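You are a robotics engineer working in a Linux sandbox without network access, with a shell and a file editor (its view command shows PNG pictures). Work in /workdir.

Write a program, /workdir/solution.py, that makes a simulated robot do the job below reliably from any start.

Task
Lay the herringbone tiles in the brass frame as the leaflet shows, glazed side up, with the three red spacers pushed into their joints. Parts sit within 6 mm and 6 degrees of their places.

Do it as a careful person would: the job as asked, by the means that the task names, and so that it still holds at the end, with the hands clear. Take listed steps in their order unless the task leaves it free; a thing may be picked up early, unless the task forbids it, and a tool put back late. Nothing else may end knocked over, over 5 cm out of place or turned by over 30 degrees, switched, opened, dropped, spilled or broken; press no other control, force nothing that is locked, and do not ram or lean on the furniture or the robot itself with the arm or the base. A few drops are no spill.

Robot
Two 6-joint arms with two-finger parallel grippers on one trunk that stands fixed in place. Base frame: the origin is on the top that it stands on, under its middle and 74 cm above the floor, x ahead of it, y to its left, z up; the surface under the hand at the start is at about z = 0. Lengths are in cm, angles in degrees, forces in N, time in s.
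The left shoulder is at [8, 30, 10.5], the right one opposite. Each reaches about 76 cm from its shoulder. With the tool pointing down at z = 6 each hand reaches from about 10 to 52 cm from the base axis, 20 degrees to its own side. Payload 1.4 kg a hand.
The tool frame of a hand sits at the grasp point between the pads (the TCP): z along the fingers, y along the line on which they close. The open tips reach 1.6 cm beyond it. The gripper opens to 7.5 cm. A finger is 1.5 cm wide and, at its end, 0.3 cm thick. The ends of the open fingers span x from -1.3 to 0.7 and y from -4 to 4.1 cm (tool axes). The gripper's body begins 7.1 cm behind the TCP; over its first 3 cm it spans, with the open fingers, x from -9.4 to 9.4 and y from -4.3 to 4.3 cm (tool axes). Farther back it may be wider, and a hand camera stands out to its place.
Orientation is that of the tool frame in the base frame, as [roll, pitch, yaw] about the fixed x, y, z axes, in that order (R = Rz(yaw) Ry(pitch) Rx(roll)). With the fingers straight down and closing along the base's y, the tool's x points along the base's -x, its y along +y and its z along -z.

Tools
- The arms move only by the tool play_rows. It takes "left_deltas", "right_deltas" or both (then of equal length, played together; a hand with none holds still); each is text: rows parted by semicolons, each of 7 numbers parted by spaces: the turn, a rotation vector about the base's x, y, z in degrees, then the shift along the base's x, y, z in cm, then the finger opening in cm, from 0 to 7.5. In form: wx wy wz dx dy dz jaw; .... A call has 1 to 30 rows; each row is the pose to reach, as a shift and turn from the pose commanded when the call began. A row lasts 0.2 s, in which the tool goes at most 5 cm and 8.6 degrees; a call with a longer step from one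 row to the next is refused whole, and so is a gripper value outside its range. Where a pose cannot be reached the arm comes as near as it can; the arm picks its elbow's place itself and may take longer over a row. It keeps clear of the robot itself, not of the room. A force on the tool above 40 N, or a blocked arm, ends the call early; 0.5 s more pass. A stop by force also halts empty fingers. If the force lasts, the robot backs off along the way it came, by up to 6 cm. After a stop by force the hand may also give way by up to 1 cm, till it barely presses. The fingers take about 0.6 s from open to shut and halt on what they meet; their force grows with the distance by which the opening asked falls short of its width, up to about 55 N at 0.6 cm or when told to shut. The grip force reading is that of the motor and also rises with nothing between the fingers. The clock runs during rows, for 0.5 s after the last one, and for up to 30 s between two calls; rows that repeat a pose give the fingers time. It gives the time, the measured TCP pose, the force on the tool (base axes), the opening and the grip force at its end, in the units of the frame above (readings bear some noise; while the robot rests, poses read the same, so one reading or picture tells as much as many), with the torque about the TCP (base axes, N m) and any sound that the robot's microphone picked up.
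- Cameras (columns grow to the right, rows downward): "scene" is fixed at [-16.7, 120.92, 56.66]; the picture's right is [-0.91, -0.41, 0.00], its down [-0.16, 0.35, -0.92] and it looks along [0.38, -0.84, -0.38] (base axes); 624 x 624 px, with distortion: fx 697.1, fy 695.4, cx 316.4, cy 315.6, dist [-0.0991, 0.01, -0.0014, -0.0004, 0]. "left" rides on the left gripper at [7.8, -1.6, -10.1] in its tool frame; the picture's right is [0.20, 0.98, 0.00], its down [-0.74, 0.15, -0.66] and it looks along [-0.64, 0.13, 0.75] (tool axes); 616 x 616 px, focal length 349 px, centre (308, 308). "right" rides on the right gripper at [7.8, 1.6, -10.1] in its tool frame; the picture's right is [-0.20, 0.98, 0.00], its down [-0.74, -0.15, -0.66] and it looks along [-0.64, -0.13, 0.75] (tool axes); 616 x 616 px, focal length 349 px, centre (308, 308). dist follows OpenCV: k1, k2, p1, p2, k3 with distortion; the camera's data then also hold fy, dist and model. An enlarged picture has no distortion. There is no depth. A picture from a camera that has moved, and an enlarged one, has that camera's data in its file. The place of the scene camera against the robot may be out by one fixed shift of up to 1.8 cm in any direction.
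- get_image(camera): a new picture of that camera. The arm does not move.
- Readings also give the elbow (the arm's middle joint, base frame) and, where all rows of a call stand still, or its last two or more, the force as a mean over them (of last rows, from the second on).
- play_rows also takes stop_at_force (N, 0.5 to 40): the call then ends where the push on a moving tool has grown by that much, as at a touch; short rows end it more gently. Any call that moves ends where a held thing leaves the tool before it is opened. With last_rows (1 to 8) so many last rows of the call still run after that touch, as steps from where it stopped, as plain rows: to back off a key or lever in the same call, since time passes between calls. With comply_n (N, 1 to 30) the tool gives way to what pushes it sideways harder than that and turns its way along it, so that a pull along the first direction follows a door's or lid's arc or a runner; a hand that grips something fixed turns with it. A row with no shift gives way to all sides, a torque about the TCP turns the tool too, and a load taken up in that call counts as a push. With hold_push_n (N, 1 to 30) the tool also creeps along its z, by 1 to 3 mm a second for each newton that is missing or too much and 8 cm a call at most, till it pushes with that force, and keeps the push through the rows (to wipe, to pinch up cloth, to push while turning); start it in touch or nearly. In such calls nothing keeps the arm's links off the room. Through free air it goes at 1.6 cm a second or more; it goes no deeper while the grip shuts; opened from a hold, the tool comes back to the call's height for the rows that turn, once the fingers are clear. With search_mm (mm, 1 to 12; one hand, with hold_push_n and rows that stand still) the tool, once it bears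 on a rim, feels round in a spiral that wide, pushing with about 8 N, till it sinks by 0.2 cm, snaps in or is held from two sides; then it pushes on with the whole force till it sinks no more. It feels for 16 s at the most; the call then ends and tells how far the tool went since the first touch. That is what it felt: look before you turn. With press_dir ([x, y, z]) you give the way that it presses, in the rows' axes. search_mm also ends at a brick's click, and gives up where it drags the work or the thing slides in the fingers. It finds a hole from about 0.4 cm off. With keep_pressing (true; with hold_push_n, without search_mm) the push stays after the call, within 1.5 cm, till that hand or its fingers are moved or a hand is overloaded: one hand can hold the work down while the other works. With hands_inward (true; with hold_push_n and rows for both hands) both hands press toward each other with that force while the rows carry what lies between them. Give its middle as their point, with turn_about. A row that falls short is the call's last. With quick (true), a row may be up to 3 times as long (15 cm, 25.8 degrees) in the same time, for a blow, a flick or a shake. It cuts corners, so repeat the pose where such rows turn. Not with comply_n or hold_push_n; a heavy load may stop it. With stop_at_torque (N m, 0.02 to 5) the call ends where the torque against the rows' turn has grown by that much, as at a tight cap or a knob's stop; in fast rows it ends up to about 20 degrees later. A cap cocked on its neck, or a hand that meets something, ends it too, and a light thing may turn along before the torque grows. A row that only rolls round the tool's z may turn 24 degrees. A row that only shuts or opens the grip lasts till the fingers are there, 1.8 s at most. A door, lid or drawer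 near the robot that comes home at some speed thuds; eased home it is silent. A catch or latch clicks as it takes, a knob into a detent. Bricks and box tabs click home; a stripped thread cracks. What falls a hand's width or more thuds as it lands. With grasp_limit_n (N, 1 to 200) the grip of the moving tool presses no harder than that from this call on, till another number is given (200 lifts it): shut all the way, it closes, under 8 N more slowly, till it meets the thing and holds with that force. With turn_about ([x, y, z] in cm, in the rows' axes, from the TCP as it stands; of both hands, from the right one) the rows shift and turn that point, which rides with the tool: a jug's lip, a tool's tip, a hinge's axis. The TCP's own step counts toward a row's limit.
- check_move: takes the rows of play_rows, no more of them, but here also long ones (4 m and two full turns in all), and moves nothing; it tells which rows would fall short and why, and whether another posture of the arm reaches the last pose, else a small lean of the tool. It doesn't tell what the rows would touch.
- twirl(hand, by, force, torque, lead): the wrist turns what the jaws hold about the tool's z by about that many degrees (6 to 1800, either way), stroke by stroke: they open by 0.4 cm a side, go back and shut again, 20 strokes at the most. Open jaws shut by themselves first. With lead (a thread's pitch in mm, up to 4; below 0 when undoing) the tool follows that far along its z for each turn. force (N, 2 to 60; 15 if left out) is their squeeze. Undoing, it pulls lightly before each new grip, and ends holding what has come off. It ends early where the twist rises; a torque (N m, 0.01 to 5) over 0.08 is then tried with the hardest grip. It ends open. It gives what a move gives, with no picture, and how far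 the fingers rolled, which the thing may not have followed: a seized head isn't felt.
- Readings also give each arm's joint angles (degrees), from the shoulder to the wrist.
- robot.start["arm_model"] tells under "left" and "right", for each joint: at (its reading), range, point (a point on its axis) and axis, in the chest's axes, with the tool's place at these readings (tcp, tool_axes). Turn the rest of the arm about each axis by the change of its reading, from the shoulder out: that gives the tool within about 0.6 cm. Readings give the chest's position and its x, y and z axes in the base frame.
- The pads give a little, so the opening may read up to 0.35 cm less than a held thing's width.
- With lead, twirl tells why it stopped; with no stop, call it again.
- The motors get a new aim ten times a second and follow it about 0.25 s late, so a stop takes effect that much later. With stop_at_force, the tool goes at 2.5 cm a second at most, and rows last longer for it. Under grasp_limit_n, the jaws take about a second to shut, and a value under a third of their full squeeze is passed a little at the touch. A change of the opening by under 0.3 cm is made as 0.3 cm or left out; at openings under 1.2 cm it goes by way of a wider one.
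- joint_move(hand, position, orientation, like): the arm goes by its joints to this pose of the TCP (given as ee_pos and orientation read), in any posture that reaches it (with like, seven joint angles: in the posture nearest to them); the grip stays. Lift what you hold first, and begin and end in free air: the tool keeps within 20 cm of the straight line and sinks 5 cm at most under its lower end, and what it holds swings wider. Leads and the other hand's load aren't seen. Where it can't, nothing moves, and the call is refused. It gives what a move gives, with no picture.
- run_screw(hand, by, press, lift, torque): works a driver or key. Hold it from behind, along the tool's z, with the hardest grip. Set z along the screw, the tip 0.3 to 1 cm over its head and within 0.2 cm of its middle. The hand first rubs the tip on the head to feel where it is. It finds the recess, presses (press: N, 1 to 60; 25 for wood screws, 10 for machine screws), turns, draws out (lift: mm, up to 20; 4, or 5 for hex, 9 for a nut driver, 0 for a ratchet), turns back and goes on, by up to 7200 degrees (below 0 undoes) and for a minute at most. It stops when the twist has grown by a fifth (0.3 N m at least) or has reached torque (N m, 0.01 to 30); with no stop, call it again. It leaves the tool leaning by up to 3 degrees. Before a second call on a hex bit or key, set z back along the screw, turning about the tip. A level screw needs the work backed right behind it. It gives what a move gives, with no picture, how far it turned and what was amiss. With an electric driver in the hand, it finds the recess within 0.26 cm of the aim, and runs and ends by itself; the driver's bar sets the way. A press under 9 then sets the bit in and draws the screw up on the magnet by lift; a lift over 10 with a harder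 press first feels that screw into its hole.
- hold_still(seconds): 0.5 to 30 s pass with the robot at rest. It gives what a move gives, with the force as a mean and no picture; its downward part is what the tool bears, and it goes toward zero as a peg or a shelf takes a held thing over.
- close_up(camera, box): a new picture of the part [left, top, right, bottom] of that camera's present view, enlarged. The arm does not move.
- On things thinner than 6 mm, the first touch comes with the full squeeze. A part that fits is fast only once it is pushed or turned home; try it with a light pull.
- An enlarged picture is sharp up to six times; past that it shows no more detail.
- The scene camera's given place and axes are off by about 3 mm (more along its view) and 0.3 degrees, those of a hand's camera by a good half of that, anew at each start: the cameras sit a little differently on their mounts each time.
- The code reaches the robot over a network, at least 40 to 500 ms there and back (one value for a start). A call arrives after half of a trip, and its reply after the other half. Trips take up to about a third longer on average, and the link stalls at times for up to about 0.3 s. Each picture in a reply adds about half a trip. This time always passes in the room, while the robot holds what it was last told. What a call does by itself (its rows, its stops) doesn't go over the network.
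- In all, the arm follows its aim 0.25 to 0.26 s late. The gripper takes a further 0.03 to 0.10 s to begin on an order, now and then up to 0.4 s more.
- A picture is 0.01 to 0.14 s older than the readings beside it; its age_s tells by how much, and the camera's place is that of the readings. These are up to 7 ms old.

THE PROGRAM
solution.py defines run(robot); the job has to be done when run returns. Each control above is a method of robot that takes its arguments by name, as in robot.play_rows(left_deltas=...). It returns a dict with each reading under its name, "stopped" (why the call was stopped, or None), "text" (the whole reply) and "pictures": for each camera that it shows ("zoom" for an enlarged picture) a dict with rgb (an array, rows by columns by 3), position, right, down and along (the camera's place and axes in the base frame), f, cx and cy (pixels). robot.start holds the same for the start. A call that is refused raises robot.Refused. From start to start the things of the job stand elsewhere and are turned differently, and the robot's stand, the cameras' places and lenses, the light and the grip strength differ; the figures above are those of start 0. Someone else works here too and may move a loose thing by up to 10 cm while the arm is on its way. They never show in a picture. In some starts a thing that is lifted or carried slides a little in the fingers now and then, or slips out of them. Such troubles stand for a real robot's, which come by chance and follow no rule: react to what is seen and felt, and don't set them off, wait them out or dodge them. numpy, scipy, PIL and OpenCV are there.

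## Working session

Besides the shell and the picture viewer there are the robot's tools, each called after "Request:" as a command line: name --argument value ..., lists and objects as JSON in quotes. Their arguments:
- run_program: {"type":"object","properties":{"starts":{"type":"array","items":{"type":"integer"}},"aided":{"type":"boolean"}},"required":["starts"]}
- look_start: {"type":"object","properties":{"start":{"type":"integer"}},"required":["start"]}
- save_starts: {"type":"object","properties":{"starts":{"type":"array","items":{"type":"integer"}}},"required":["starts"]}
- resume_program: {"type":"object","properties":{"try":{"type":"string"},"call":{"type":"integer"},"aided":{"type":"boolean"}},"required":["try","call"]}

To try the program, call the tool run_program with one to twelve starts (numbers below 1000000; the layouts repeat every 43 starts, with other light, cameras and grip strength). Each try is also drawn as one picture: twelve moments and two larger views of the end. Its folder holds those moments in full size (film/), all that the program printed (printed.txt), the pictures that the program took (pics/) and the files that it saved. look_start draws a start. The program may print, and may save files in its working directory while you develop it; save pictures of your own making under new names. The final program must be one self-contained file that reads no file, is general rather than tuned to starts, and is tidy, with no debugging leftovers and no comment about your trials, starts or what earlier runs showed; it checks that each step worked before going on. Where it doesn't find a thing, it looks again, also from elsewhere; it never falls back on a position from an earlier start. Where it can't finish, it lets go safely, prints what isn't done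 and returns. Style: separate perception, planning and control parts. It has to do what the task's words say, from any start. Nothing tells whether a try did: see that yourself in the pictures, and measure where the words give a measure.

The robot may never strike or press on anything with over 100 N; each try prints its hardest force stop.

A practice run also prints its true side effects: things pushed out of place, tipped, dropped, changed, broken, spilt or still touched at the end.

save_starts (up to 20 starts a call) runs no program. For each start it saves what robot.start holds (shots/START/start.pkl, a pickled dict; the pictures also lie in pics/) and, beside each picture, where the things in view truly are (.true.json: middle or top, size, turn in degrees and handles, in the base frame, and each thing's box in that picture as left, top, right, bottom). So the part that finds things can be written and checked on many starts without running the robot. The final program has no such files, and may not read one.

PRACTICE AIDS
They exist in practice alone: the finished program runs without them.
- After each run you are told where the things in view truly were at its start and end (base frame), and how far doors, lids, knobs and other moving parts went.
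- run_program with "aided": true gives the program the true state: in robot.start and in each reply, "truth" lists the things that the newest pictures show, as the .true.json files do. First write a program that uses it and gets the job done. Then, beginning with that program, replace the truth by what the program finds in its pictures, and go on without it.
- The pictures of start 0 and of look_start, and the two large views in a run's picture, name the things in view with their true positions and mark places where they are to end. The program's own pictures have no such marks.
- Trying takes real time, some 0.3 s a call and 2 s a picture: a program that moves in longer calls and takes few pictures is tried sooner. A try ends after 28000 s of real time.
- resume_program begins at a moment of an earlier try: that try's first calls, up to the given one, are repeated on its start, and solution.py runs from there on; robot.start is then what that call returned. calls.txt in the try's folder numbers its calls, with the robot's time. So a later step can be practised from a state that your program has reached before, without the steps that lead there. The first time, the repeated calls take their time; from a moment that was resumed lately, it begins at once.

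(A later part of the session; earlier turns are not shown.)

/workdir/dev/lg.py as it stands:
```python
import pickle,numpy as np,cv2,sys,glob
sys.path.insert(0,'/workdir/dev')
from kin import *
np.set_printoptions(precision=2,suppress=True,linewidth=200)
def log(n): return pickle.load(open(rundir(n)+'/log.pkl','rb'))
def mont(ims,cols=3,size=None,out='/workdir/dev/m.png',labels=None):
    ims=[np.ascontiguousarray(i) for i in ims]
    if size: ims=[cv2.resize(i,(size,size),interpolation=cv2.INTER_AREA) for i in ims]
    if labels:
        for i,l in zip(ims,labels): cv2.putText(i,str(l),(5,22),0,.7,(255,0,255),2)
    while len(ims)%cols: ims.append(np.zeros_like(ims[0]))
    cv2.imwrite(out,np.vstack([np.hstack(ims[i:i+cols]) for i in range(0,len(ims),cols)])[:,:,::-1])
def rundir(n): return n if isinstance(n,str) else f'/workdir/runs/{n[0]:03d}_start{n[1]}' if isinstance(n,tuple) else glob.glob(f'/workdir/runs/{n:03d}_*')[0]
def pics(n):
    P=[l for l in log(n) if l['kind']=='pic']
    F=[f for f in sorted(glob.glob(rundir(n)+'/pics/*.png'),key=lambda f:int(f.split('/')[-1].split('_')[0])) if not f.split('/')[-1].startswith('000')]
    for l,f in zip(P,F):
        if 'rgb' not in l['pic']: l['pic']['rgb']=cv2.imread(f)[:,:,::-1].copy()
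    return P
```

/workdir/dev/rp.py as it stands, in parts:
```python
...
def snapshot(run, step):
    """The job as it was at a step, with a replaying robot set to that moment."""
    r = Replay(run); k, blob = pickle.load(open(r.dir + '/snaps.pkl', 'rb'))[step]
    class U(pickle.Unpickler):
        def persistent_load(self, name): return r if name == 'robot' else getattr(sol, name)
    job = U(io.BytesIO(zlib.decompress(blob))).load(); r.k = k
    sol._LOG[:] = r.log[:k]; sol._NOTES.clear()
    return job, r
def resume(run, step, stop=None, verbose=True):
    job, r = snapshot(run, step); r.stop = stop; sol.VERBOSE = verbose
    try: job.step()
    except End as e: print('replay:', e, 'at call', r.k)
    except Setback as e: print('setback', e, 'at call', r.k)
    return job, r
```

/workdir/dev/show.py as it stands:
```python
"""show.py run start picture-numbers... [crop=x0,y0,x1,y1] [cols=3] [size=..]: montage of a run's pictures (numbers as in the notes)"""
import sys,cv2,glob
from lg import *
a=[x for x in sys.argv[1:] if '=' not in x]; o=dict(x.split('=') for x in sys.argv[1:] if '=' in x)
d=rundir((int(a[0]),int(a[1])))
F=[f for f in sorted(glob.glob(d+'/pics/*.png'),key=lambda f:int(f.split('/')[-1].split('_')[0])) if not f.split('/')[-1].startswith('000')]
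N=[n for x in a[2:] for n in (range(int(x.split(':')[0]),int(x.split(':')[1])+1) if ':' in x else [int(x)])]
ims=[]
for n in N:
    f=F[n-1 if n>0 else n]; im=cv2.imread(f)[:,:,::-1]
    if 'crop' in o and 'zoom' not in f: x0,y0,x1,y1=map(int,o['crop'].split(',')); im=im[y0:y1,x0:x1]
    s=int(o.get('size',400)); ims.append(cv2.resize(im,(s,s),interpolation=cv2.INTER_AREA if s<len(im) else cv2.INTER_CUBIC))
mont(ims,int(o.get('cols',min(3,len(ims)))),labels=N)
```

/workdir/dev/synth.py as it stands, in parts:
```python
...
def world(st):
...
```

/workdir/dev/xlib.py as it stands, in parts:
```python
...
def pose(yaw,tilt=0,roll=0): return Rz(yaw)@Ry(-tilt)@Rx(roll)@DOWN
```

```bash
cd /workdir; cat src/p5_world.py
```

```text
# ======================================================================================
# Perception: the map of the table
# ======================================================================================

View = namedtuple("View", "picture tool camera")
ARROW_CORNERS = np.vstack([grid([10.6], [-2.9, 2.9], [BOARD_TOP]), grid([13.0], [-1.0, 1.0], [BOARD_TOP])])
TABLE_CELLS = grid(np.arange(-9, 67, 3.0), np.arange(-75, 76, 3.0), [1.0])
TABLE_CELLS = TABLE_CELLS[norm(np.abs(TABLE_CELLS[:, :2]) - shoulder("left")[:2]) < 64]


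class World:
    """Everything that the pictures have shown so far."""
    SAME_TILE = 22.0

    def __init__(self):
        self.belief = Belief()
        self.frame = None
        self.fixtures, self.spacers, self.decoys = [], [], []
        self.table = None
        self.surveyed = False
        self.unseen = np.ones(len(TABLE_CELLS), bool)
        self.lost_at = None
        self.failures = []

    @property
    def tiles(self):
        return [body for body in self.belief.bodies if isinstance(body, Tile)]

    @property
    def things(self):
        return self.tiles + self.spacers

    def obstacles(self, without=()):
        things = [thing for thing in self.belief.bodies + self.spacers if thing not in without]
        return self.fixtures + [box for thing in things for box in thing.boxes()]

    @property
    def floor(self):
        """The low fixed things on which a part may lie."""
        boxes = self.fixtures + (self.frame.boxes() if self.frame else [])
        return [box for box in boxes if box.corners[:, 2].max() < 4]

    @property
    def board(self):
        return self.frame.boxes()[-1:] if self.frame else []

    def ground(self, point):
        """The height of whatever a spacer would stand on at a place."""
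        return heights(self.floor + [box for tile in self.tiles for box in tile.boxes()], point)

    def take_off(self, thing):
        if thing in self.spacers:
            self.spacers.remove(thing)
        elif thing in self.tiles:
            self.belief.remove(thing)

    def lose(self, thing, point):
        """Notes that a thing is no longer where it was, but likely near a point."""
        self.take_off(thing)
        self.lost_at = point
        self.unseen |= norm(TABLE_CELLS[:, :2] - point[:2]) < 15

    def put_on(self, thing):
        """Enters a thing that has been let go at its pose."""
        if isinstance(thing, Spacer):
            self.spacers.append(thing)
            return
        thing.pose = flat_pose(*thing.pose.p[:2], TILE_THICK + heights(self.board, thing.pose.p), thing.pose.yaw)
        thing.settled = False
        for neighbour in self.tiles:
            self.belief.loosen(neighbour, spread(0.05, 0.5, 0, 0) * (norm(neighbour.pose.p - thing.pose.p) < 11))
        self.belief.add(thing, spread(0.5, 5.0))

    def disturb(self, thing):
        """Notes that a thing has been touched."""
        if thing in self.spacers:
            thing.measured = False
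        elif thing in self.tiles:
            self.take_off(thing)
            self.put_on(thing)

    def survey(self, pictures):
        """Builds the map from pictures of the whole table; tells whether the frame is in it."""
        self.belief, self.frame, self.fixtures, self.spacers = Belief(), None, [], []
        for picture in pictures:
            self.digest(picture)
        if not self.find_large_things([self.predict(picture) for picture in pictures]):
            return False
        self.belief = Belief(self.belief.calibration)
        self.belief.add(self.frame, spread(2.0, 3.0))
        for picture in pictures + pictures:
            self.digest(picture)
        self.find_large_things([self.predict(picture) for picture in pictures])
        corners = np.vstack([box.corners for box in self.obstacles(self.spacers)] + [np.zeros((1, 3))])
        self.table = cv2.convexHull(corners[:, :2].astype(np.float32))
        for tile in self.tiles:
            self.belief.loosen(tile, spread(0.1, 1.0, 0, 0))
        self.surveyed = True
        return True

    def find_large_things(self, views):
        if self.frame is None:
            pose, score = find_large_thing(views, FRAME_LOOK, [])
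            if score < 0.35:
                return False
            turns = [pose @ Pose(R=about_z(yaw)) for yaw in (0.0, 90.0, -90.0, 180.0)]
            self.frame = Frame(max(turns, key=lambda turned: sum(red_at(view, turned.apply(ARROW)) for view in views)))
        known = self.frame.boxes(margin=0.3) + [box for tile in self.tiles if tile.sightings > 1 for box in tile.boxes()]
        self.fixtures = []
        for look, boxes, least in ((LEAFLET_LOOK, LEAFLET_BOXES, 0.4), (CARTON_LOOK, CARTON_BOXES, 0.4),
                                   (RACK_LOOK, RACK_BOXES, 0.18)):
            pose, score = find_large_thing(views, look, known + self.fixtures,
                                           self.frame.pose.p if look is RACK_LOOK else None)
            if score > least:
                self.fixtures += [Box(pose @ box.pose, box.half) for box in boxes]
        return True

    def predict(self, picture):
        return view_of(picture, self.belief.calibration[picture.side].true_pose(picture.q))

    def digest(self, picture, held=None):
        """Brings the map up to date with a picture; gives its view and the things seen in it."""
        guess = self.predict(picture)
        carried = held.boxes(guess.tool @ held.pose, 0.15) if held else []
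        blockers = self.fixtures + carried
        bodies = self.belief.bodies
        near = [body for body, doubt in zip(bodies, self.belief.doubts(picture.side, picture.q, bodies))
                if (doubt < 1.3 or body is self.frame) and in_sight(guess, body)]
        steps, fitted, pinned, result = self.fit(guess, [body for body in near if body.settled], {}, blockers)
        view = view_of(picture, guess.tool.nudged(steps.get(None, np.zeros(6))))
        fresh = [tile for tile in near if not tile.settled and self.bring_to_rest(view, tile, fitted, blockers)]
        astray = [tile for tile in near if tile not in fitted + fresh + [self.frame] and not stays(view, tile, blockers)]
        wanted = too_few([tile for tile in self.tiles if tile not in astray] + [held])
        new = self.discover(view, fitted + fresh, steps, blockers, wanted)
        if fresh + new:
            steps, fitted, pinned, result = self.fit(guess, fitted + fresh + new, steps, blockers)
        view = view_of(picture, guess.tool.nudged(steps.get(None, np.zeros(6))))
        before = self.frame.pose if self.frame else None
        if result:
            self.belief.absorb(*result)
        for tile in new:
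            if tile not in fitted:
                self.belief.remove(tile)
        twins = self.merge_twins(fitted, [tile for tile in new if tile in fitted])
        fitted, seen = ([twins.get(body, body) for body in group] for group in (fitted, pinned))
        for body in seen:
            body.sightings, body.misses, body.settled = body.sightings + 1, 0, True
        self.forget_missing(view, [body for body in near if body not in fitted], fitted, blockers)
        if self.frame:
            self.note_coverage(view, blockers)
            self.drift(self.frame.pose @ before.inverse)
            seen += self.note_spacers(view, held.boxes(view.tool @ held.pose, 0.4) if held else [])
        return view, seen

    def note_coverage(self, view, blockers):
        around = TABLE_CELLS[:, None] + grid([-3.5, 0, 3.5], [-3.5, 0, 3.5], [0])
        pixels, depth = view.camera.project(around)
        shown = (sample(view.picture.clear.astype(np.uint8), pixels, 0) * (depth > 2)).all(1)
        for box in blockers:
            shown &= ~box.hides(view.camera.pose.p, TABLE_CELLS + UP)
        self.unseen &= ~(shown & plain_view(view.camera, TABLE_CELLS))

    def drift(self, move):
        """Keeps the things outside the filter in their places relative to the frame."""
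        for thing in self.fixtures + self.spacers:
            thing.pose = move @ thing.pose

    def fit(self, view, bodies, steps, blockers):
        """Fits bodies to a picture.

        Gives their steps, those that it agrees with, those that it pins down and the filter's update.
        """
        picture = view.picture
        while bodies:
            link, covariance = self.belief.relate(picture.side, picture.q, bodies)
            start = np.concatenate([steps.get(part, np.zeros(6)) for part in [None] + bodies])
            fit = fit_edges(picture, view.tool, bodies, covariance, start, REACHES, picture.clear, blockers)
            found = dict(zip([None] + bodies, fit.step.reshape(-1, 6)))
            camera = picture.camera(view.tool.nudged(found[None]))
            verdicts = {body: body.judge(support, picture, camera, body.pose.nudged(found[body]), blockers)
                        for body, support in zip(bodies, fit.support)}
            if all(verdict.agrees for verdict in verdicts.values()):
                pinned = [body for body in bodies if verdicts[body].pinned]
                return found, bodies, pinned, (link, covariance, fit.step, fit.covariance)
            bodies = [body for body in bodies if verdicts[body].agrees]
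        return {}, [], [], None

    def bring_to_rest(self, view, tile, seen, blockers):
        """Sets a new or touched tile to the way that it lies in a view; tells whether there is one."""
        twins = [old for old in self.tiles if old not in seen and old.like(tile)
                 and norm((old.pose.p - tile.pose.p)[:2]) < 2]
        supports = [box for other in self.tiles if other not in twins for box in other.boxes()]
        pose = find_rest(view, tile, self.board, supports + self.floor[:-1], blockers,
                         not any(old.slot for old in twins if old is not tile))
        if pose is not None:
            tile.pose = pose
            self.belief.loosen(tile, spread(0.2, 1.0, 0.3, 3.0) * (pose.tilt > 1))
        return pose is not None

    def discover(self, view, seen, steps, blockers, wanted):
        """Adds the tiles that seem to lie where the picture has colour that nothing explains.

        In the frame, where neighbours can look like one tile, only the wanted kinds are sought.
        """
        picture, camera, colours = view.picture, view.camera, view.picture.colours
        explained = [box for body in seen if body is not self.frame
                     for box in body.boxes(body.pose.nudged(steps.get(body, np.zeros(6))), 0.1)]
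        unknown = covered(view, explained + blockers) | ~picture.clear | grow(colours["red"], 2)
        board = covered(view, self.frame.boxes(margin=0.2) if self.frame else [])
        masks = {"teal": colours["teal"], "white": np.where(board, colours["bright"], colours["white"])}

        def face_level(pixel):
            return TILE_THICK + heights(self.board, camera.on_level(pixel, LAID_TOP))

        new = []
        for colour, mask in masks.items():
            for tile in find_tiles(camera, colour, mask, unknown, face_level):
                raised = tile.pose.p[2] > TILE_THICK + 0.1
                if not on_table(tile.pose.p) or (raised and not (self.surveyed and str(tile) in wanted)):
                    continue
                if not plain_view(camera, tile.pose.p) and any(
                        old.sightings > 1 and not old.like(tile) and overlap(old, tile) for old in self.tiles):
                    continue
                if raised or wood_around(picture, camera, tile, unknown | board) > (0.3 if self.frame else 0.75):
                    self.belief.add(tile, spread(8.0, 30.0))
                    if not self.surveyed or (self.bring_to_rest(view, tile, seen + new, blockers) and not any(
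                            old.slot and not old.like(tile) and overlap(tile, old) for old in self.tiles)):
                        new.append(tile)
                    else:
                        self.belief.remove(tile)
        return new

    def merge_twins(self, seen, new):
        """Joins newly found tiles with the known ones that they are; gives the known one for each."""
        twins = {}
        while True:
            pairs = [(self.belief.surprise(old, tile), old, tile) for tile in new if tile not in twins
                     for old in self.tiles if old.like(tile) and old not in [*seen, *twins.values()]]
            surprise, old, tile = min(pairs, key=lambda pair: pair[0], default=(np.inf, None, None))
            if surprise > self.SAME_TILE:
                return twins
            self.belief.merge(old, tile)
            twins[tile] = old

    def forget_missing(self, view, unseen, seen, blockers):
        """Drops tiles from the map whose place the pictures show to be bare, or taken by another."""
        others = blockers + [box for body in seen for box in body.boxes()]
        for tile in [body for body in unseen if body is not self.frame and plain_view(view.camera, body.pose.p)]:
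            shown, share = colour_share(view.picture, view.camera, tile, tile.pose, tile.colour, others)
            if shown > 0.5 and share < 0.4:
                bare = colour_share(view.picture, view.camera, tile, tile.pose, "wood", others)[1] > 0.5
                tile.misses += 3 if bare else 1
            if tile.misses >= 3:
                self.lose(tile, tile.pose.p)
        for tile in [tile for tile in self.tiles if tile not in seen]:
            if any(overlap(tile, other) for other in seen if other is not self.frame):
                self.belief.remove(tile)

    def arrow(self, view):
        mask = np.zeros(view.picture.raw.shape[:2], np.uint8)
        fill_hull(mask, view.camera, self.frame.pose.apply(ARROW_CORNERS))
        return grow(mask, 2)

    def note_spacers(self, view, carried):
        """Follows the red blobs that have a spacer's size; gives the spacers that show."""
        picture, camera = view.picture, view.camera
        unknown = ~picture.clear | covered(view, carried) | self.arrow(view)
        seen = []
        for blob in blobs(picture.colours["red"] & ~unknown, 14):
            centre = blob.mean(0)
            middle = camera.on_level(centre, 1.5 + self.ground(camera.on_level(centre, 2.6)))
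            distance, depth = norm(middle - camera.pose.p), camera.project(middle)[1]
            area = len(blob) * depth ** 3 / distance / camera.f ** 2
            if not (1.5 < area < 11 and on_table(middle) and camera.elevation(middle) > 13):
                continue
            if any(box.hides(camera.pose.p, middle) for box in self.fixtures) or any(
                    norm(decoy - middle) < 2.5 for decoy in self.decoys):
                continue
            misses = {spacer: norm(np.cross(spacer.middle - camera.pose.p, camera.rays(centre)))
                      for spacer in self.spacers if spacer not in seen and norm(spacer.middle - middle) < 5}
            spacer = min(misses, key=misses.get, default=None)
            if spacer is None or misses[spacer] > 1.9:
                spacer = Spacer(Pose(middle - Spacer.MIDDLE))
                self.spacers.append(spacer)
            spacer.sighted(middle, min(area, 5.0) ** 2 / distance ** 4)
            seen.append(spacer)
        for spacer in [spacer for spacer in self.spacers if spacer not in seen]:
            if self.shows_empty(view, spacer.middle, unknown):
                self.lose(spacer, spacer.middle)
        return seen

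    def shows_empty(self, view, middle, unknown):
        """Whether a place is in plain view with nothing red about it."""
        points = middle + grid(*[[-0.9, 0, 0.9]] * 3)
        pixels, depth = view.camera.project(points)
        return (depth.min() > 2 and depth.max() < 50 and view.camera.elevation(middle) > 20
                and sample((~unknown).astype(np.uint8), pixels, 0).all()
                and not any(box.hides(view.camera.pose.p, middle + UP * 0.5) for box in self.fixtures)
                and sample(view.picture.colours["red"].astype(np.uint8), pixels, 0).mean() < 0.1)

    def measure_spacer(self, spacer, view):
        """Finds a resting spacer's full pose in an enlarged view; tells whether it is one."""
        sight = SpacerSight(view.picture, view.camera, spacer.middle, ~view.picture.clear | self.arrow(view))
        if not sight.shown:
            return False
        cost, pose = sight.refine(spacer.pose, 10) if spacer.turn_known else (np.inf, None)
        if cost > Spacer.GOOD_FIT:
            cost, pose = sight.search()
        if cost > Spacer.FAIR_FIT or not -0.8 < pose.apply(spacer.hull)[:, 2].min() < 3.2:
            return False
        spacer.pose, spacer.measured, spacer.turn_known = pose, True, len(sight.mark) > 10
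        return True


def view_of(picture, tool):
    return View(picture, tool, picture.camera(tool))


def covered(view, boxes):
    """The part of a view that some boxes take up."""
    mask = np.zeros(view.picture.raw.shape[:2], np.uint8)
    for box in boxes:
        fill_hull(mask, view.camera, box.corners)
    return mask > 0


def red_at(view, point):
    pixels, depth = view.camera.project(point + grid([-0.6, 0, 0.6], [-0.6, 0, 0.6], [0]))
    return (sample(view.picture.colours["red"].astype(np.uint8), pixels, 0) * (depth > 2)).mean()


def on_table(point):
    """Whether a place lies in the work area that the two arms share out."""
    return -12 < point[0] < 75 and abs(point[1]) < 82


def plain_view(camera, point):
    """Whether a place is seen near and steeply enough that glare doesn't change its colour."""
    return (camera.elevation(point) > 27) & (norm(point - camera.pose.p) < 50)


def stays(view, tile, blockers):
    """Whether a tile whose edges don't show may be taken to lie where it lay."""
    shown, share = colour_share(view.picture, view.camera, tile, tile.pose, tile.colour, blockers)
    return tile.settled and (shown < 0.3 or (bool(tile.slot) and share > 0.85))


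def too_few(things):
    """The kinds of parts of which there are too few among some things."""
    parts = [str(Tile(slot.colour, slot.long, None)) for slot in SLOTS] + ["spacer"] * len(JUNCTIONS)
    return sorted(Counter(parts) - Counter(map(str, things)))


def overlap(tile, other):
    return (other.boxes()[0].distance(tile.pose.apply(tile.face() - UP * TILE_THICK / 2)) < -0.3).any()


def in_sight(view, body):
    pixels, depth = view.camera.project(body.pose.apply(body.edges().points[::4]))
    inside = (depth > 2) & (pixels > 0).all(1) & (pixels < len(view.picture.raw)).all(1)
    return inside.sum() > 3 and view.camera.elevation(body.pose.p) > 14 and norm(body.pose.p - view.camera.pose.p) < 75


def wood_around(picture, camera, tile, unknown):
    """The share of bare table among what shows around a tile."""
    border = tile.edges()
    pixels = camera.project(tile.pose.apply(border.points + 1.6 * border.outward - UP * TILE_THICK))[0]
    shown = sample((~unknown).astype(np.uint8), pixels, 0) > 0
    return sample(picture.colours["wood"].astype(np.uint8), pixels[shown], 0).mean() if shown.any() else 0.0


def measure_held_tile(picture, tile):
    """Finds how a tile sits between the fingers; its pose is in the tool's axes."""
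    covariance = np.diag(np.r_[[1e-3] * 6, 0.6, 0.08, 0.3, 1.5, 6.0, 1.5] ** 2)
    starts = np.vstack([[[0, 0, 0], [0.4, -0.15, -9], [-0.4, 0.15, 9]], grid([0, -1, 1], [0, 0.5], [-10, 10, -22, 22, 0])])
    best_share, best_step = 0.65, None
    for k, ((x, z, pitch), reaches) in enumerate(itertools.product(starts, ((0.19, 0.19, 0.1), (0.6, 0.3, 0.16, 0.1)))):
        fit = fit_edges(picture, Pose(), [tile], covariance, np.r_[np.zeros(6), x, 0, z, 0, pitch, 0], reaches, True)
        moved = norm(fit.step[6:9]) > 0.2 or abs(fit.step[10]) > 3
        share = fit.support[0].share * (fit.support[0].sides.min() >= 4) - 0.055 * moved
        if share > best_share:
            best_share, best_step = share, fit.step[6:]
        if best_share > (0.88 if k < 5 else 0.74):
            break
    if best_step is not None:
        tile.pose = tile.pose.nudged(best_step)
    return best_step is not None


def measure_held_spacer(picture, spacer):
    """Finds how a spacer sits between the fingers, from an enlarged picture."""
    sight = SpacerSight(picture, picture.camera(Pose()), spacer.middle, picture.fingers)
    if not sight.shown:
        return False
    cost, pose = sight.refine(spacer.pose, 10, sure=(0.25, 10.0)) if spacer.turn_known else (np.inf, None)
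    if cost > Spacer.GOOD_FIT:
        cost, pose = min((cost, pose), sight.search(), key=lambda rated: rated[0])
    if cost > Spacer.FAIR_FIT:
        return False
    spacer.pose, spacer.measured, spacer.turn_known = pose, True, len(sight.mark) > 10
    return True
```

```bash
cd /workdir/dev; for x in "1 75" "1 257" "7 318" "7 601" "36 290" "36 357" "10 382"; do set -- $x; echo "== start $1"; grep -a -B4 -A3 "^\[$2 p[0-9]*\] SETBACK" ../runs/019_start$1/notes.txt | cut -c1-170; done; cat rp.py | head -70
```

```text
== start 1
[59 p24] pick: shut [-0.03  0.01 -0.04] [0.01 0.15 0.02] 1.47
[64 p26] held True [0.08 0.04 2.25] [ -0.13  -0.29 -19.62] residual [ 0.04 -0.02 -0.13 -0.83 -0.28 -0.04]
[71 p28] STAGED spacer [31.33 45.24  0.75] 31.15
[71 p28] STEP 3
[75 p29] SETBACK the square teal tile doesn't show where it was
[76 p29] STEP 4
[80 p30] plan square teal tile [40.61 54.68  1.1 ] 0 left 0.0 6.4 0.11 True [42.38 33.63  3.  ] 0.1
[83 p30] pick: first [ 0.06 -0.03  0.12] [ 0.07  0.2  -0.02] [-0.2 -0.1 -0.5]
== start 1
[248 p72] held True [0.05 0.03 0.86] [0.38 0.5  0.17] residual [ 0.05  0.08  0.07  0.07 -0.06  0.1 ]
[248 p72] lay: align 2.65 [-0.05 -0.01 -0.  ] [ 0.    0.1  -0.05] [-0.02 -0.01  0.24]
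[253 p73] PLACED long white tile [ 0.08  0.19  0.01  0.01 -0.26  1.19]
[253 p73] STEP 10
[257 p74] SETBACK the spacer doesn't show where it was
[257 p74] STEP 11
[261 p75] plan long teal tile [12.86 48.01  1.11] 0 left 0.0 6.4 0.04 True [37.39 20.89  3.22] 0.0
[265 p75] pick: first [ 0.14  0.08 -0.19] [-0.2  -0.08  0.4 ] [ 0.7 -0.8 -0.1]
== start 7
[301 p80] held True [ 0.15 -0.04  1.05] [-0.05 -0.03  0.17] residual [ 0.02 -0.    0.   -0.1   0.    0.02]
[301 p80] lay: align 2.65 [ 0.04 -0.04  0.1 ] [ 0.23 -0.08  0.  ] [0.1  0.02 0.2 ]
[306 p81] PLACED long white tile [ 0.02 -0.09  0.01 -0.03 -0.12 -1.05]
[306 p81] STEP 11
[318 p84] SETBACK the long teal tile doesn't show where it was
[318 p84] STEP 12
[322 p85] plan long teal tile [39.09  4.53  1.09] 0 right 16.0 6.4 0.68 True [ 37.78 -30.13   3.25] 0.7
[326 p85] pick: first [-0.09 -0.09 -0.3 ] [-0.11  0.1   0.13] [-0.7 -0.3  1.1]
== start 7
[589 p147] insert: press [-0.04 -0.02  0.08] [ 0.19  1.08 -0.1 ] [ 1.3  0.9 11.3] [-0.04 -0.02 -1.86]
[592 p149] held True [ 0.14 -0.04  2.07] [ 0.01 -0.04  0.03] residual [-0.03 -0.03  0.02 -0.07 -0.05 -0.12]
[597 p151] PLACED spacer [ 0.05  0.07 -0.04 -0.19 -0.72 -0.29]
[597 p151] STEP 22
[601 p152] SETBACK the spacer doesn't show where it was
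[601 p152] STEP 23
[607 p154] plan spacer [ 13.53 -55.16   0.91] 32 right 0 3.4 0.09 True [ 35.14 -25.04   2.36] 0.1
[610 p154] pick: first [ 0.11 -0.01 -0.  ] [-0.13  0.03  0.08] [-0.5  0.5  2.9]
== start 36
[280 p81] plan long white tile [25.65  2.59  1.11] 0 left 0.0 6.4 0.04 True [35.3  32.94  3.23] 0.0
[284 p81] pick: first [-0.2   0.12 -0.18] [ 0.18 -0.01  0.13] [-2.6  1.3 -0.6]
[288 p81] pick: down [ 0.03 -0.03 -0.03] [-0.13 -0.01  0.02] [-0.5  0.9 -0.2]
[289 p81] pick: shut [-0.1   0.02 -0.03] [ 0.17  0.08 -0.07] 0.0
[290 p81] SETBACK the fingers didn't close on the long white tile
[291 p81] STEP 9
[295 p82] plan long white tile [12.31 12.94  1.12] 0 left 0.0 6.4 0.02 True [35.3  32.94  3.23] 0.0
[298 p82] pick: first [-0.    0.05 -0.07] [-0.02  0.04  0.14] [-0.3  0.4  0.9]
== start 36
[348 p94] held True [0.17 0.03 1.08] [  0.03 -20.73  -0.35] residual [ 0.04 -0.01  0.03  0.02 -0.12  0.1 ]
[348 p94] lay: align 2.65 [ 0.02  0.05 -0.06] [ 1.01 -0.23 -0.18] [ 0.14 -0.09  0.16]
[353 p95] PLACED long teal tile [-0.05  0.1  -0.   -0.19 -0.03 -0.33]
[353 p95] STEP 11
[357 p96] SETBACK the long white tile doesn't show where it was
[358 p96] STEP 12
[362 p97] search [19.88  6.56  1.  ] left 424
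[362 p97] STEP 13
== start 10
[375 p96] slide [ 0.08 -0.07 -0.    0.    0.    0.56] [ 1.62 -0.8  -1.05] [-3.9  1.7  4.2] [36.65 10.4   2.35] [0.13 0.23 0.07]
[377 p97] slide [-0.07  0.01 -0.    0.    0.    0.75] [ 1.51 -0.75 -1.07] [-3.7  3.   3.6] [36.8  10.32  2.35] [0.18 0.26 0.07]
[381 p98] nudged [-0.07 -0.17  0.01 -0.22  0.03 -1.21]
[381 p98] STEP 17
[382 p98] SETBACK no clear way for the left arm
[382 p98] STEP 18
[385 p99] plan long white tile [ 21.13 -16.51   1.12] 0 left 16.0 6.4 1.37 True [33.9  23.04  3.09] 1.4
[388 p99] pick: first [ 0.11 -0.06 -0.08] [ 0.11 -0.11  0.08] [-0.8  5.3 -0.6]
"""Offline replay of a logged run: the program gets the logged replies in order."""
import pickle, glob, cv2, sys
import sol
from sol import *
from lg import rundir, mont
class End(BaseException): pass
class Replay:
    class Refused(Exception): pass
    def __init__(self, run, stop=None):
        self.dir = d = rundir(run); self.start, self.log = pickle.load(open(d + '/log.pkl', 'rb'))
        self.files = [f for f in sorted(glob.glob(d + '/pics/*.png'), key=lambda f: int(f.split('/')[-1].split('_')[0])) if not f.split('/')[-1].startswith('000')]
        self.k, self.n, self.stop = 0, 0, stop
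        self.index = {}; n = 0
        for k, l in enumerate(self.log):
            for cam in l[2].get('pictures', {}) if l[0] in ('get_image', 'close_up') else []:
                self.index[k] = n; n += 1
    def rgb(self, k):
        return cv2.imread(self.files[self.index[k]])[:, :, ::-1].copy()
    def __getattr__(self, name):
        def call(**kw):
            if self.k >= len(self.log) or self.k == self.stop: raise End('end')
            n, okw, r = self.log[self.k]
            if n != name: raise End('mismatch at %d: %s vs %s' % (self.k, n, name))
            r = dict(r)
            if self.k in self.index:
                r['pictures'] = {c: dict(p, rgb=self.rgb(self.k)) for c, p in r['pictures'].items()}
            self.k += 1; sol._LOG.append((n, okw, None))
            if 'refused' in r: raise Replay.Refused(r['refused'])
            return r
        return call
def replay(run, stop=None, verbose=False):
    sol._LOG.clear(); sol._NOTES.clear(); sol.VERBOSE = verbose
    r = Replay(run, stop); job = Job(r)
    try: job.run()
    except End as e: print('replay:', e, 'at call', r.k)
    except Setback as e: print('setback', e, 'at call', r.k)
    return job, r
def picture_at(job, r, k):
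    """The picture of logged call k with the readings before it."""
    side = r.log[k][1]['camera']; data = dict(next(iter(r.log[k][2]['pictures'].values())), rgb=r.rgb(k))
    last = next(l[2] for l in r.log[k::-1] if 'left_ee_pos' in l[2])
    ang = {s: joint_angles(s, Pose(last[s + '_ee_pos'], Rotation.from_euler('xyz', last[s + '_orientation'], degrees=True).as_matrix())) for s in SIGN}
    return Picture(data, job.rig.arms[side].optics, ang, last[side + '_finger_gap'])

import io, zlib
def snapshot(run, step):
    """The job as it was at a step, with a replaying robot set to that moment."""
    r = Replay(run); k, blob = pickle.load(open(r.dir + '/snaps.pkl', 'rb'))[step]
    class U(pickle.Unpickler):
        def persistent_load(self, name): return r if name == 'robot' else getattr(sol, name)
    job = U(io.BytesIO(zlib.decompress(blob))).load(); r.k = k
    sol._LOG[:] = r.log[:k]; sol._NOTES.clear()
    return job, r
def resume(run, step, stop=None, verbose=True):
    job, r = snapshot(run, step); r.stop = stop; sol.VERBOSE = verbose
    try: job.step()
    except End as e: print('replay:', e, 'at call', r.k)
    except Setback as e: print('setback', e, 'at call', r.k)
    return job, r
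```

```bash
cd /workdir/dev; cat > t32.py <<'EOF'
"""run start step: the map before a step, the step replayed, the map afterwards."""
import sys
from rp import *
run=(int(sys.argv[1]),int(sys.argv[2])); step=int(sys.argv[3])
np.set_printoptions(precision=2,suppress=True)
def dump(job):
    for t in job.world.things:
        if len(sys.argv)>4 or not (t.slot if isinstance(t,Tile) else t.junction):
            print('   ',t,t.pose.p,round(t.pose.tilt),round(t.pose.yaw),'n',round(t.sightings,1) if isinstance(t,Tile) else (t.measured,), bool(t.slot) if isinstance(t,Tile) else bool(t.junction))
job,r=snapshot(run,step); dump(job)
job,r=resume(run,step); dump(job)
EOF
export OMP_NUM_THREADS=1; python t32.py 19 1 10; python t32.py 19 7 11; python t32.py 19 7 22; python t32.py 19 10 17
```

```text
    long white tile [ 15.81 -18.83   1.12] 0 17 n 25 False
    square white tile [58.17 -6.26  1.09] 0 73 n 12 False
    long white tile [13.82 10.45  1.11] 0 119 n 15 False
    long teal tile [12.88 48.01  1.11] 0 155 n 14 False
    long teal tile [14.55 63.6   1.1 ] 0 88 n 10 False
    long teal tile [24.14 60.03  1.11] 0 78 n 14 False
    long white tile [39.91 28.73  2.34] 0 2 n 36 False
    spacer [56.01 48.86  0.73] 0 1 n (False,) False
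    spacer [19.93 50.    0.73] 2 72 n (True,) False
    spacer [31.19 45.29  0.72] 31 51 n (True,) False
    spacer [28.72 36.58  2.08] 0 0 n (False,) False
[253 p73] STEP -1
setback the spacer doesn't show where it was at call 257
    long white tile [ 15.81 -18.83   1.12] 0 17 n 25 False
    square white tile [58.17 -6.26  1.09] 0 73 n 12 False
    long white tile [13.82 10.45  1.11] 0 119 n 15 False
    long teal tile [12.88 48.01  1.11] 0 155 n 14 False
    long teal tile [14.56 63.6   1.1 ] 0 88 n 10 False
    long teal tile [24.14 60.03  1.11] 0 78 n 14 False
    spacer [55.88 48.76  0.74] 0 1 n (False,) False
    spacer [19.93 50.    0.73] 2 72 n (True,) False
    spacer [31.19 45.29  0.72] 31 51 n (True,) False
    long teal tile [28.05  6.14  1.1 ] 0 91 n 22 False
    long teal tile [39.02  4.51  1.09] 0 43 n 18 False
    square white tile [ 40.82 -57.58   1.09] 0 73 n 18 False
    long white tile [ 31.68 -62.11   1.1 ] 0 71 n 14 False
    long teal tile [12.54 11.96  1.11] 0 23 n 16 False
    long white tile [ 13.8  -59.78   1.12] 0 110 n 15 False
    long white tile [ 40.31 -22.53   2.38] 0 -1 n 34 False
    spacer [23.87 -2.69  0.8 ] 0 1 n (False,) False
    spacer [29.35  9.18  1.89] 0 1 n (False,) False
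    spacer [15.74  0.97  0.76] 31 133 n (True,) False
[306 p81] STEP -1
setback the long teal tile doesn't show where it was at call 318
    long teal tile [28.07  6.16  1.1 ] 0 91 n 23 False
    long teal tile [39.04  4.53  1.09] 0 43 n 18 False
    square white tile [ 40.82 -57.58   1.09] 0 73 n 18 False
    long white tile [ 31.68 -62.11   1.1 ] 0 71 n 14 False
    long white tile [ 13.8  -59.78   1.12] 0 110 n 15 False
    long teal tile [12.41 11.87  1.8 ] 1 23 n 3 False
    spacer [23.91 -2.56  0.8 ] 0 1 n (False,) False
    spacer [29.64  9.39  1.9 ] 0 1 n (False,) False
    spacer [15.73  0.97  0.77] 31 133 n (True,) False
    spacer [24.07 -2.44  0.8 ] 0 1 n (False,) False
    spacer [29.71  9.41  2.17] 1 26 n (True,) False
    spacer [ 13.57 -55.16   1.13] 32 -71 n (True,) False
    spacer [ 40.18 -19.83   2.3 ] 1 90 n (True,) False
[597 p151] STEP -1
setback the spacer doesn't show where it was at call 601
    spacer [24.07 -2.44  0.8 ] 0 1 n (False,) False
    spacer [ 13.57 -55.16   1.13] 32 -71 n (True,) False
    long teal tile [40.43 58.32  1.1 ] 0 130 n 14 False
    long white tile [ 21.13 -16.51   1.11] 0 -2 n 35 False
    square white tile [9.45 1.03 1.12] 0 -3 n 16 False
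    long teal tile [20.21 40.71  1.11] 0 10 n 15 False
    square teal tile [64.45 44.17  1.1 ] 0 80 n 22 False
    long white tile [30.31 -4.6   1.11] 0 81 n 9 False
    spacer [32.49 39.36  0.77] 0 0 n (False,) False
    spacer [35.31 56.75  0.75] 0 0 n (False,) False
    spacer [32.29 48.06  0.9 ] 32 174 n (True,) False
[381 p98] STEP -1
setback no clear way for the left arm at call 382
    long teal tile [40.43 58.32  1.1 ] 0 130 n 14 False
    long white tile [ 21.13 -16.51   1.11] 0 -2 n 35 False
    square white tile [9.45 1.03 1.12] 0 -3 n 16 False
    long teal tile [20.21 40.71  1.11] 0 10 n 15 False
    square teal tile [64.45 44.17  1.1 ] 0 80 n 22 False
    long white tile [30.31 -4.6   1.11] 0 81 n 9 False
    spacer [32.49 39.36  0.77] 0 0 n (False,) False
    spacer [35.31 56.75  0.75] 0 0 n (False,) False
    spacer [32.29 48.06  0.9 ] 32 174 n (True,) False
```

```bash
cd /workdir/dev; grep -a -E "spacer" ../runs/019_start7/notes.txt | cut -c1-170; OMP_NUM_THREADS=1 python show.py 19 7 82:84 size=500 cols=3
```

```text
[199 p59] plan spacer [59.26 -7.98  1.94] 1 right 42 3.4 1.48 False [16.   2.   0.9] 5.7
[219 p63] STAGED spacer [15.77  0.96  0.77] 30.94
[504 p127] plan spacer [ 28.5  -16.95   3.05] 31 right 0 3.4 0.05 False [ 14.   -56.     0.85] 4.2
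[523 p131] STAGED spacer [ 13.56 -55.16   1.14] 31.66
[554 p139] plan spacer [15.62  1.15  1.11] 33 right 0 3.4 0.13 True [ 40.18 -19.95   2.35] 0.1
[597 p151] PLACED spacer [ 0.05  0.07 -0.04 -0.19 -0.72 -0.29]
[601 p152] SETBACK the spacer doesn't show where it was
[607 p154] plan spacer [ 13.53 -55.16   0.91] 32 right 0 3.4 0.09 True [ 35.14 -25.04   2.36] 0.1
[648 p164] PLACED spacer [-0.05  0.01 -0.03 -0.14 -0.56  0.09]
[778 p207] plan spacer [24.03 -2.52  1.08] 2 right 0 3.4 0.06 True [ 29.96 -30.22   2.36] 0.1
[825 p219] PLACED spacer [-0.05  0.08 -0.1  -0.28 -0.86  2.18]
```

View /workdir/dev/m.png

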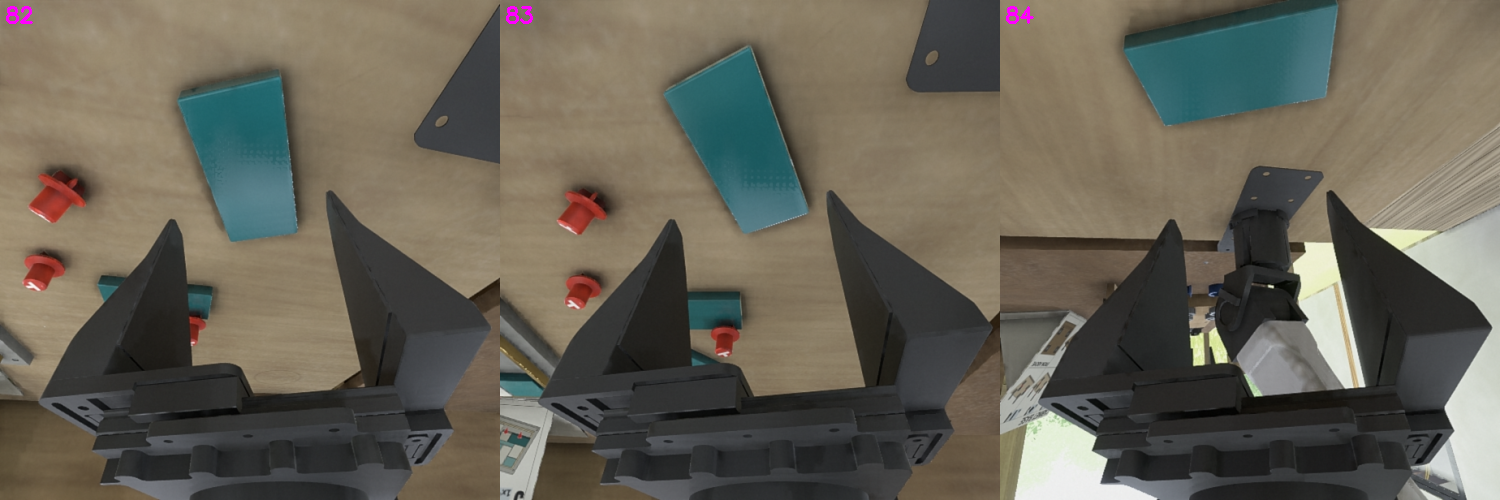

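```bash
cd /workdir/dev; cat t28.py; cat ../src/p4_belief.py; sed -n '/^def find_rest/,/^def /p' ../src/p3_shapes.py ../src/p2_pictures.py | head -70
```

```text
from rp import *
import sys
run,st,step=map(int,sys.argv[1:4])
job,r=snapshot((run,st),step)
w=job.world
orig=World.digest
def dg(self,picture,held=None):
    ids=set(map(id,self.tiles))
    v,seen=orig(self,picture,held)
    out=[]
    for t in self.tiles:
        z=self.frame.pose.local(t.pose.p)[2]
        if id(t) not in ids or (abs(z-LAID_TOP)>.07 and z>1.8): out.append('%s%s %s tilt %.1f sd %.3f %s'%('NEW '*(id(t) not in ids),t,self.frame.pose.local(t.pose.p),t.pose.tilt,self.belief.covariance[self.belief.rows(t)[2]][self.belief.rows(t)[2]]**.5,t in seen))
    print(r.k,len(seen),out)
    return v,seen
World.digest=dg
for k in range(int(sys.argv[4]) if sys.argv[4:] else 1):
    try: job.step()
    except End as e: print(e); break
    except Setback as e: print(e); break
# ======================================================================================
# Perception: the joint estimate of the arms' errors and the things' poses
# ======================================================================================

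def spread(shift, turn, height=0.01, tilt=0.05):
    """The variances of a pose that is mostly free to slide and turn on a level."""
    return np.array([shift, shift, height, tilt, tilt, turn]) ** 2


class Belief:
    """A Kalman filter over both arms' calibrations and the poses of the frame and the tiles."""
    WOBBLE = np.repeat([0.1, 0.25], 3) ** 2

    def __init__(self, calibration=None):
        self.calibration = calibration or {side: Calibration(side) for side in SIGN}
        self.bodies = []
        self.covariance = np.diag(np.tile(Calibration.SPREAD ** 2, 2))

    def rows(self, part):
        size = len(Calibration.SPREAD)
        if isinstance(part, str):
            return np.arange(size) + size * list(SIGN).index(part)
        return np.arange(6) + 2 * size + 6 * self.bodies.index(part)

    def add(self, body, variances):
        self.bodies.append(body)
        self.covariance = np.pad(self.covariance, (0, 6))
        self.loosen(body, variances)

    def remove(self, body):
        rows = self.rows(body)
        self.covariance = np.delete(np.delete(self.covariance, rows, 0), rows, 1)
        self.bodies.remove(body)

    def loosen(self, part, variances):
        rows = self.rows(part)
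        self.covariance[rows, rows] += variances

    def relate(self, side, q, bodies):
        """How the poses of a tool and some bodies depend on the state, and their covariance."""
        link = np.zeros((6 + 6 * len(bodies), len(self.covariance)))
        link[:6, self.rows(side)] = self.calibration[side].jacobian(q)
        for k, body in enumerate(bodies):
            link[6 * k + 6:6 * k + 12, self.rows(body)] = np.eye(6)
        covariance = link @ self.covariance @ link.T
        covariance[:6, :6] += np.diag(self.WOBBLE)
        return link, covariance

    def absorb(self, link, before, change, after):
        """Takes over a change of the linked values and of their covariance."""
        gain = self.covariance @ link.T @ np.linalg.inv(before)
        step = gain @ change
        self.covariance = self.covariance - gain @ (before - after) @ gain.T
        self.covariance = (self.covariance + self.covariance.T) / 2
        for side, calibration in self.calibration.items():
            calibration.values = calibration.values + step[self.rows(side)]
        for body in self.bodies:
            body.pose = body.pose.nudged(step[self.rows(body)])

    def doubts(self, side, q, bodies):
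        """How unsure each body's place is, in cm, as seen from a tool."""
        covariance, tool = self.relate(side, q, bodies)[1], self.calibration[side].true_pose(q)
        for k, body in enumerate(bodies):
            relative = np.zeros((3, len(covariance)))
            relative[:, :3], relative[:, 6 * k + 6:6 * k + 9] = -np.eye(3), np.eye(3)
            relative[:, 3:6] = np.radians(np.cross(np.eye(3), body.pose.p - tool.p))
            yield np.sqrt(np.trace(relative @ covariance @ relative.T))

    def difference(self, old, new):
        """The link, covariance and value of the difference between two tiles' poses."""
        link = np.zeros((6, len(self.covariance)))
        link[:, self.rows(new)], link[:, self.rows(old)] = np.eye(6), -np.eye(6)
        covariance = link @ self.covariance @ link.T + np.diag(spread(0.1, 1.0, 0.1, 1.0))
        return link, covariance, old.pose.step_to(new.aligned(old.pose))

    def surprise(self, old, new):
        """How unlikely it is that two tiles are the same one."""
        _, covariance, difference = self.difference(old, new)
        return difference @ np.linalg.solve(covariance, difference)

    def merge(self, old, new):
        link, covariance, difference = self.difference(old, new)
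        self.absorb(link, covariance, -difference, np.zeros((6, 6)))
        self.remove(new)

def find_rest(view, tile, floor, supports, blockers, unexplained):
    """The pose, flat on the floor or leaning on supports, that a picture bears out best, or None.

    With unexplained set, the tile may also lie on something that is not known.
    """
    centre, tight = view.camera.project(tile.pose.p)[0], spread(1.0, 8.0, 0.05, 0.5)

    def at_level(level):
        return flat_pose(*view.camera.on_level(centre, level), tile.pose.yaw)

    level, blockers = TILE_THICK + heights(floor, tile.pose.p), blockers + supports
    share, flat = fit_resting(view, tile, at_level(level), spread(1.0, 8.0), blockers)
    sunk = min((box.distance(flat.apply(tile.face(0.4) - UP * 0.6)).min() for box in supports + floor), default=1)
    options, starts = [(share + 0.1 * (share > 0) - 0.25 * (sunk < 0), flat)], [flat]
    for shift in grid([0, -0.7, 0.7], [0, -0.7, 0.7], [0]) if options[0][0] < 0.98 else []:
        pose = rest_pose(tile, at_level(level + 0.4).shifted(shift), floor + supports)
        if all(norm(pose.step_to(start)[2:5] * [8, 1, 1]) > 3.5 for start in starts):
            starts.append(pose)
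            share, pose = fit_resting(view, tile, Pose(at_level(pose.p[2]).p, pose.R), tight, blockers)
            rest = rest_pose(tile, pose, floor + supports)
            if norm(rest.step_to(flat)[2:5] * [8, 1, 1]) > 3.5:
                options += [(share, pose), fit_resting(view, tile, rest, spread(1.0, 8.0, 0.1, 1.5), blockers)]
    share, pose = max(options, key=lambda option: option[0])
    if share < 0.6 and unexplained:
        tilts = [rotation([x, y, 0]) for x, y in ((0, 0), (15, 0), (-15, 0), (0, 15), (0, -15))]
        share, pose = max((fit_resting(view, tile, at_level(level + 0.9) @ Pose(R=tilt), spread(1.0, 8.0, 0.7, 9.0),
                                       blockers) for tilt in tilts), key=lambda option: option[0])
        share *= share > 0.75 and -0.3 < pose.apply(tile.hull)[:, 2].min() - level + TILE_THICK < 1.4
    return pose if share > 0.5 else None


def find_tiles(camera, colour, mask, unknown, face_level):
```

```bash
cd /workdir/dev; sed -n '/^class Tile/,/^class Frame/p' ../src/p*.py; sed -n '/^def fit_edges/,/^def colour_share/p' ../src/p2_pictures.py | head -120
```

```text
class Tile:
    """A tile; its pose is that of the middle of its glazed face, x along its length."""
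    ROUNDING = 0.13
    NOISE = 0.8

    def __init__(self, colour, long, pose):
        self.colour, self.long, self.pose = colour, long, pose
        self.half = np.array([TILE_LENGTH if long else TILE_WIDTH, TILE_WIDTH, TILE_THICK]) / 2
        self.period = 180 if long else 90
        self.sightings, self.misses, self.settled, self.slot = 0, 0, True, None

    def __str__(self):
        return f"{'long' if self.long else 'square'} {self.colour} tile"

    @property
    def middle(self):
        return self.pose.p

    @property
    def flat(self):
        return self.pose.tilt < 2.5

    @property
    def hull(self):
        """Points all round the tile, in its own axes."""
        rim = self.edges().points * [1, 1, 0]
        return np.vstack([rim[::2], self.face(0) - UP * TILE_THICK, grid([-1, 1], [-1, 1], [0]) * self.half])

    def like(self, other):
        return (self.colour, self.long) == (other.colour, other.long)

    def aligned(self, other):
        """The tile's pose, turned by its symmetry to come nearest to another pose."""
        yaw = (other.inverse @ self.pose).yaw
        return self.pose @ Pose(R=about_z(wrap(yaw, self.period) - yaw))

    def boxes(self, pose=None, margin=0.0):
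        return [Box((pose or self.pose) @ Pose([0, 0, -self.half[2]]), self.half + margin)]

    def face(self, inset=0.5):
        """Points all over the glazed face, in the tile's axes."""
        x, y = self.half[:2] - inset
        return grid(np.linspace(-x, x, 9 if self.long else 5), np.linspace(-y, y, 5), [0])

    def edges(self, eye=UP, fine=False):
        """The borders of the face or, for a fine fit, the tile's outline as seen from the eye."""
        edges, radius = [], self.ROUNDING
        for side in range(4):
            across, along = self.half[side % 2] - radius, self.half[1 - side % 2] - 0.35
            count, out = 20 if along > 3 else 12, eye @ about_z(90.0 * side)[:, 0] - across
            if not fine or out > 0:
                edges.append(straight_edge(side, across + 0.7 * radius, -0.3 * radius, along, count, 1, 0.06, 0.25))
            if fine and not 0 < out < 0.28 * eye[2]:
                level = radius - TILE_THICK if out > 0 else -radius
                x, z = radius * unit(np.array([eye[2] - level, -out]))
                edges.append(straight_edge(side, across + x, level + z, along, count, 1, 0.0, 0.55))
        return joined(edges)

    def judge(self, support, picture, camera, pose, blockers):
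        """What a picture says of the tile at a pose; a new one must not be part of a larger shape."""
        edges = support.sides >= 4
        shown, share = colour_share(picture, camera, self, pose, self.colour, blockers)
        if self.sightings:
            complete = edges[::2].any() and edges[1::2].any()
        else:
            complete = edges.all() or (self.long and edges.sum() == 3 and shown > 0.7)
        agrees = support.share > 0.6 and share > 0.7
        return Verdict(agrees and (complete or (self.sightings and self.settled and edges.any())), agrees and complete)

    @staticmethod
    def locate_edge(profile, window, share):
        """The first clear and sudden change of colour on the way outwards; glare changes it gradually."""
        slope = np.gradient(profile @ [[2.5, 0, 0], [-2.5, -1.5, 1], [0, 1.5, 0]], axis=1)
        change = np.minimum(norm(slope), norm(slope - np.roll(slope, 5, 1)))
        least = np.maximum(2.5, share * (change * window).max(1))[:, None]
        peak = is_peak(change) & window & (change >= least)
        return steepest_near(norm(np.gradient(profile, axis=1)), peak.argmax(1)), peak.any(1)


class Frame:
def fit_edges(picture, tool, bodies, covariance, start, reaches, usable, blockers=()):
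    """Fits the tool's pose and the bodies' poses to the picture's edges.

    The result is a step of six values for the tool and for each body, weighed against the
    covariance of their present poses, and tells how well each body's edges were found.
    """
    prior = np.linalg.inv(covariance)
    step = np.array(start, float)
    usable = (usable & ~grow(picture.colours["red"], 3)).astype(np.uint8)

    def placed():
        steps = step.reshape(-1, 6)
        return tool.nudged(steps[0]), [body.pose.nudged(s) for body, s in zip(bodies, steps[1:])]

    for reach in reaches:
        hand, poses = placed()
        boxes = [body.boxes(pose, 0.04) for body, pose in zip(bodies, poses)]
        matches = [match_edges(picture, picture.camera(hand), body, pose, reach,
                               [*blockers, *itertools.chain(*boxes[:k], *boxes[k + 1:])], usable)
                   for k, (body, pose) in enumerate(zip(bodies, poses))]
        for softness in (1.0, 0.5, 0.25, 0.12):
            hand, poses = placed()
            information, pull, support = prior.copy(), -prior @ step, []
            for k, (body, pose, match) in enumerate(zip(bodies, poses, matches)):
                errors, points, slopes = edge_errors(picture.camera(hand), pose, match)
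                rows = np.zeros((len(errors), len(step)))
                rows[:, :6] = -motion_slopes(points, slopes, hand.p)
                rows[:, 6 * k + 6:6 * k + 12] = motion_slopes(points, slopes, pose.p)
                slack = match.slack * norm(slopes)
                tolerance = 0.6 + slack + softness * reach * norm(slopes)
                weights = match.found / (1 + (errors / tolerance) ** 2) ** 2 / (body.NOISE ** 2 + 4 * slack ** 2)
                information += rows.T @ (rows * weights[:, None])
                pull -= rows.T @ (weights * errors)
                good = match.found & (np.abs(errors) < 1.2 + slack)
                support.append(Support(len(good), good.sum() / max(len(good), 1),
                                       np.bincount(match.side[good], minlength=4)))
            step += np.linalg.solve(information, pull)
    return Fit(step, np.linalg.inv(information), support)


def colour_share(picture, camera, tile, pose, colour, blockers):
```

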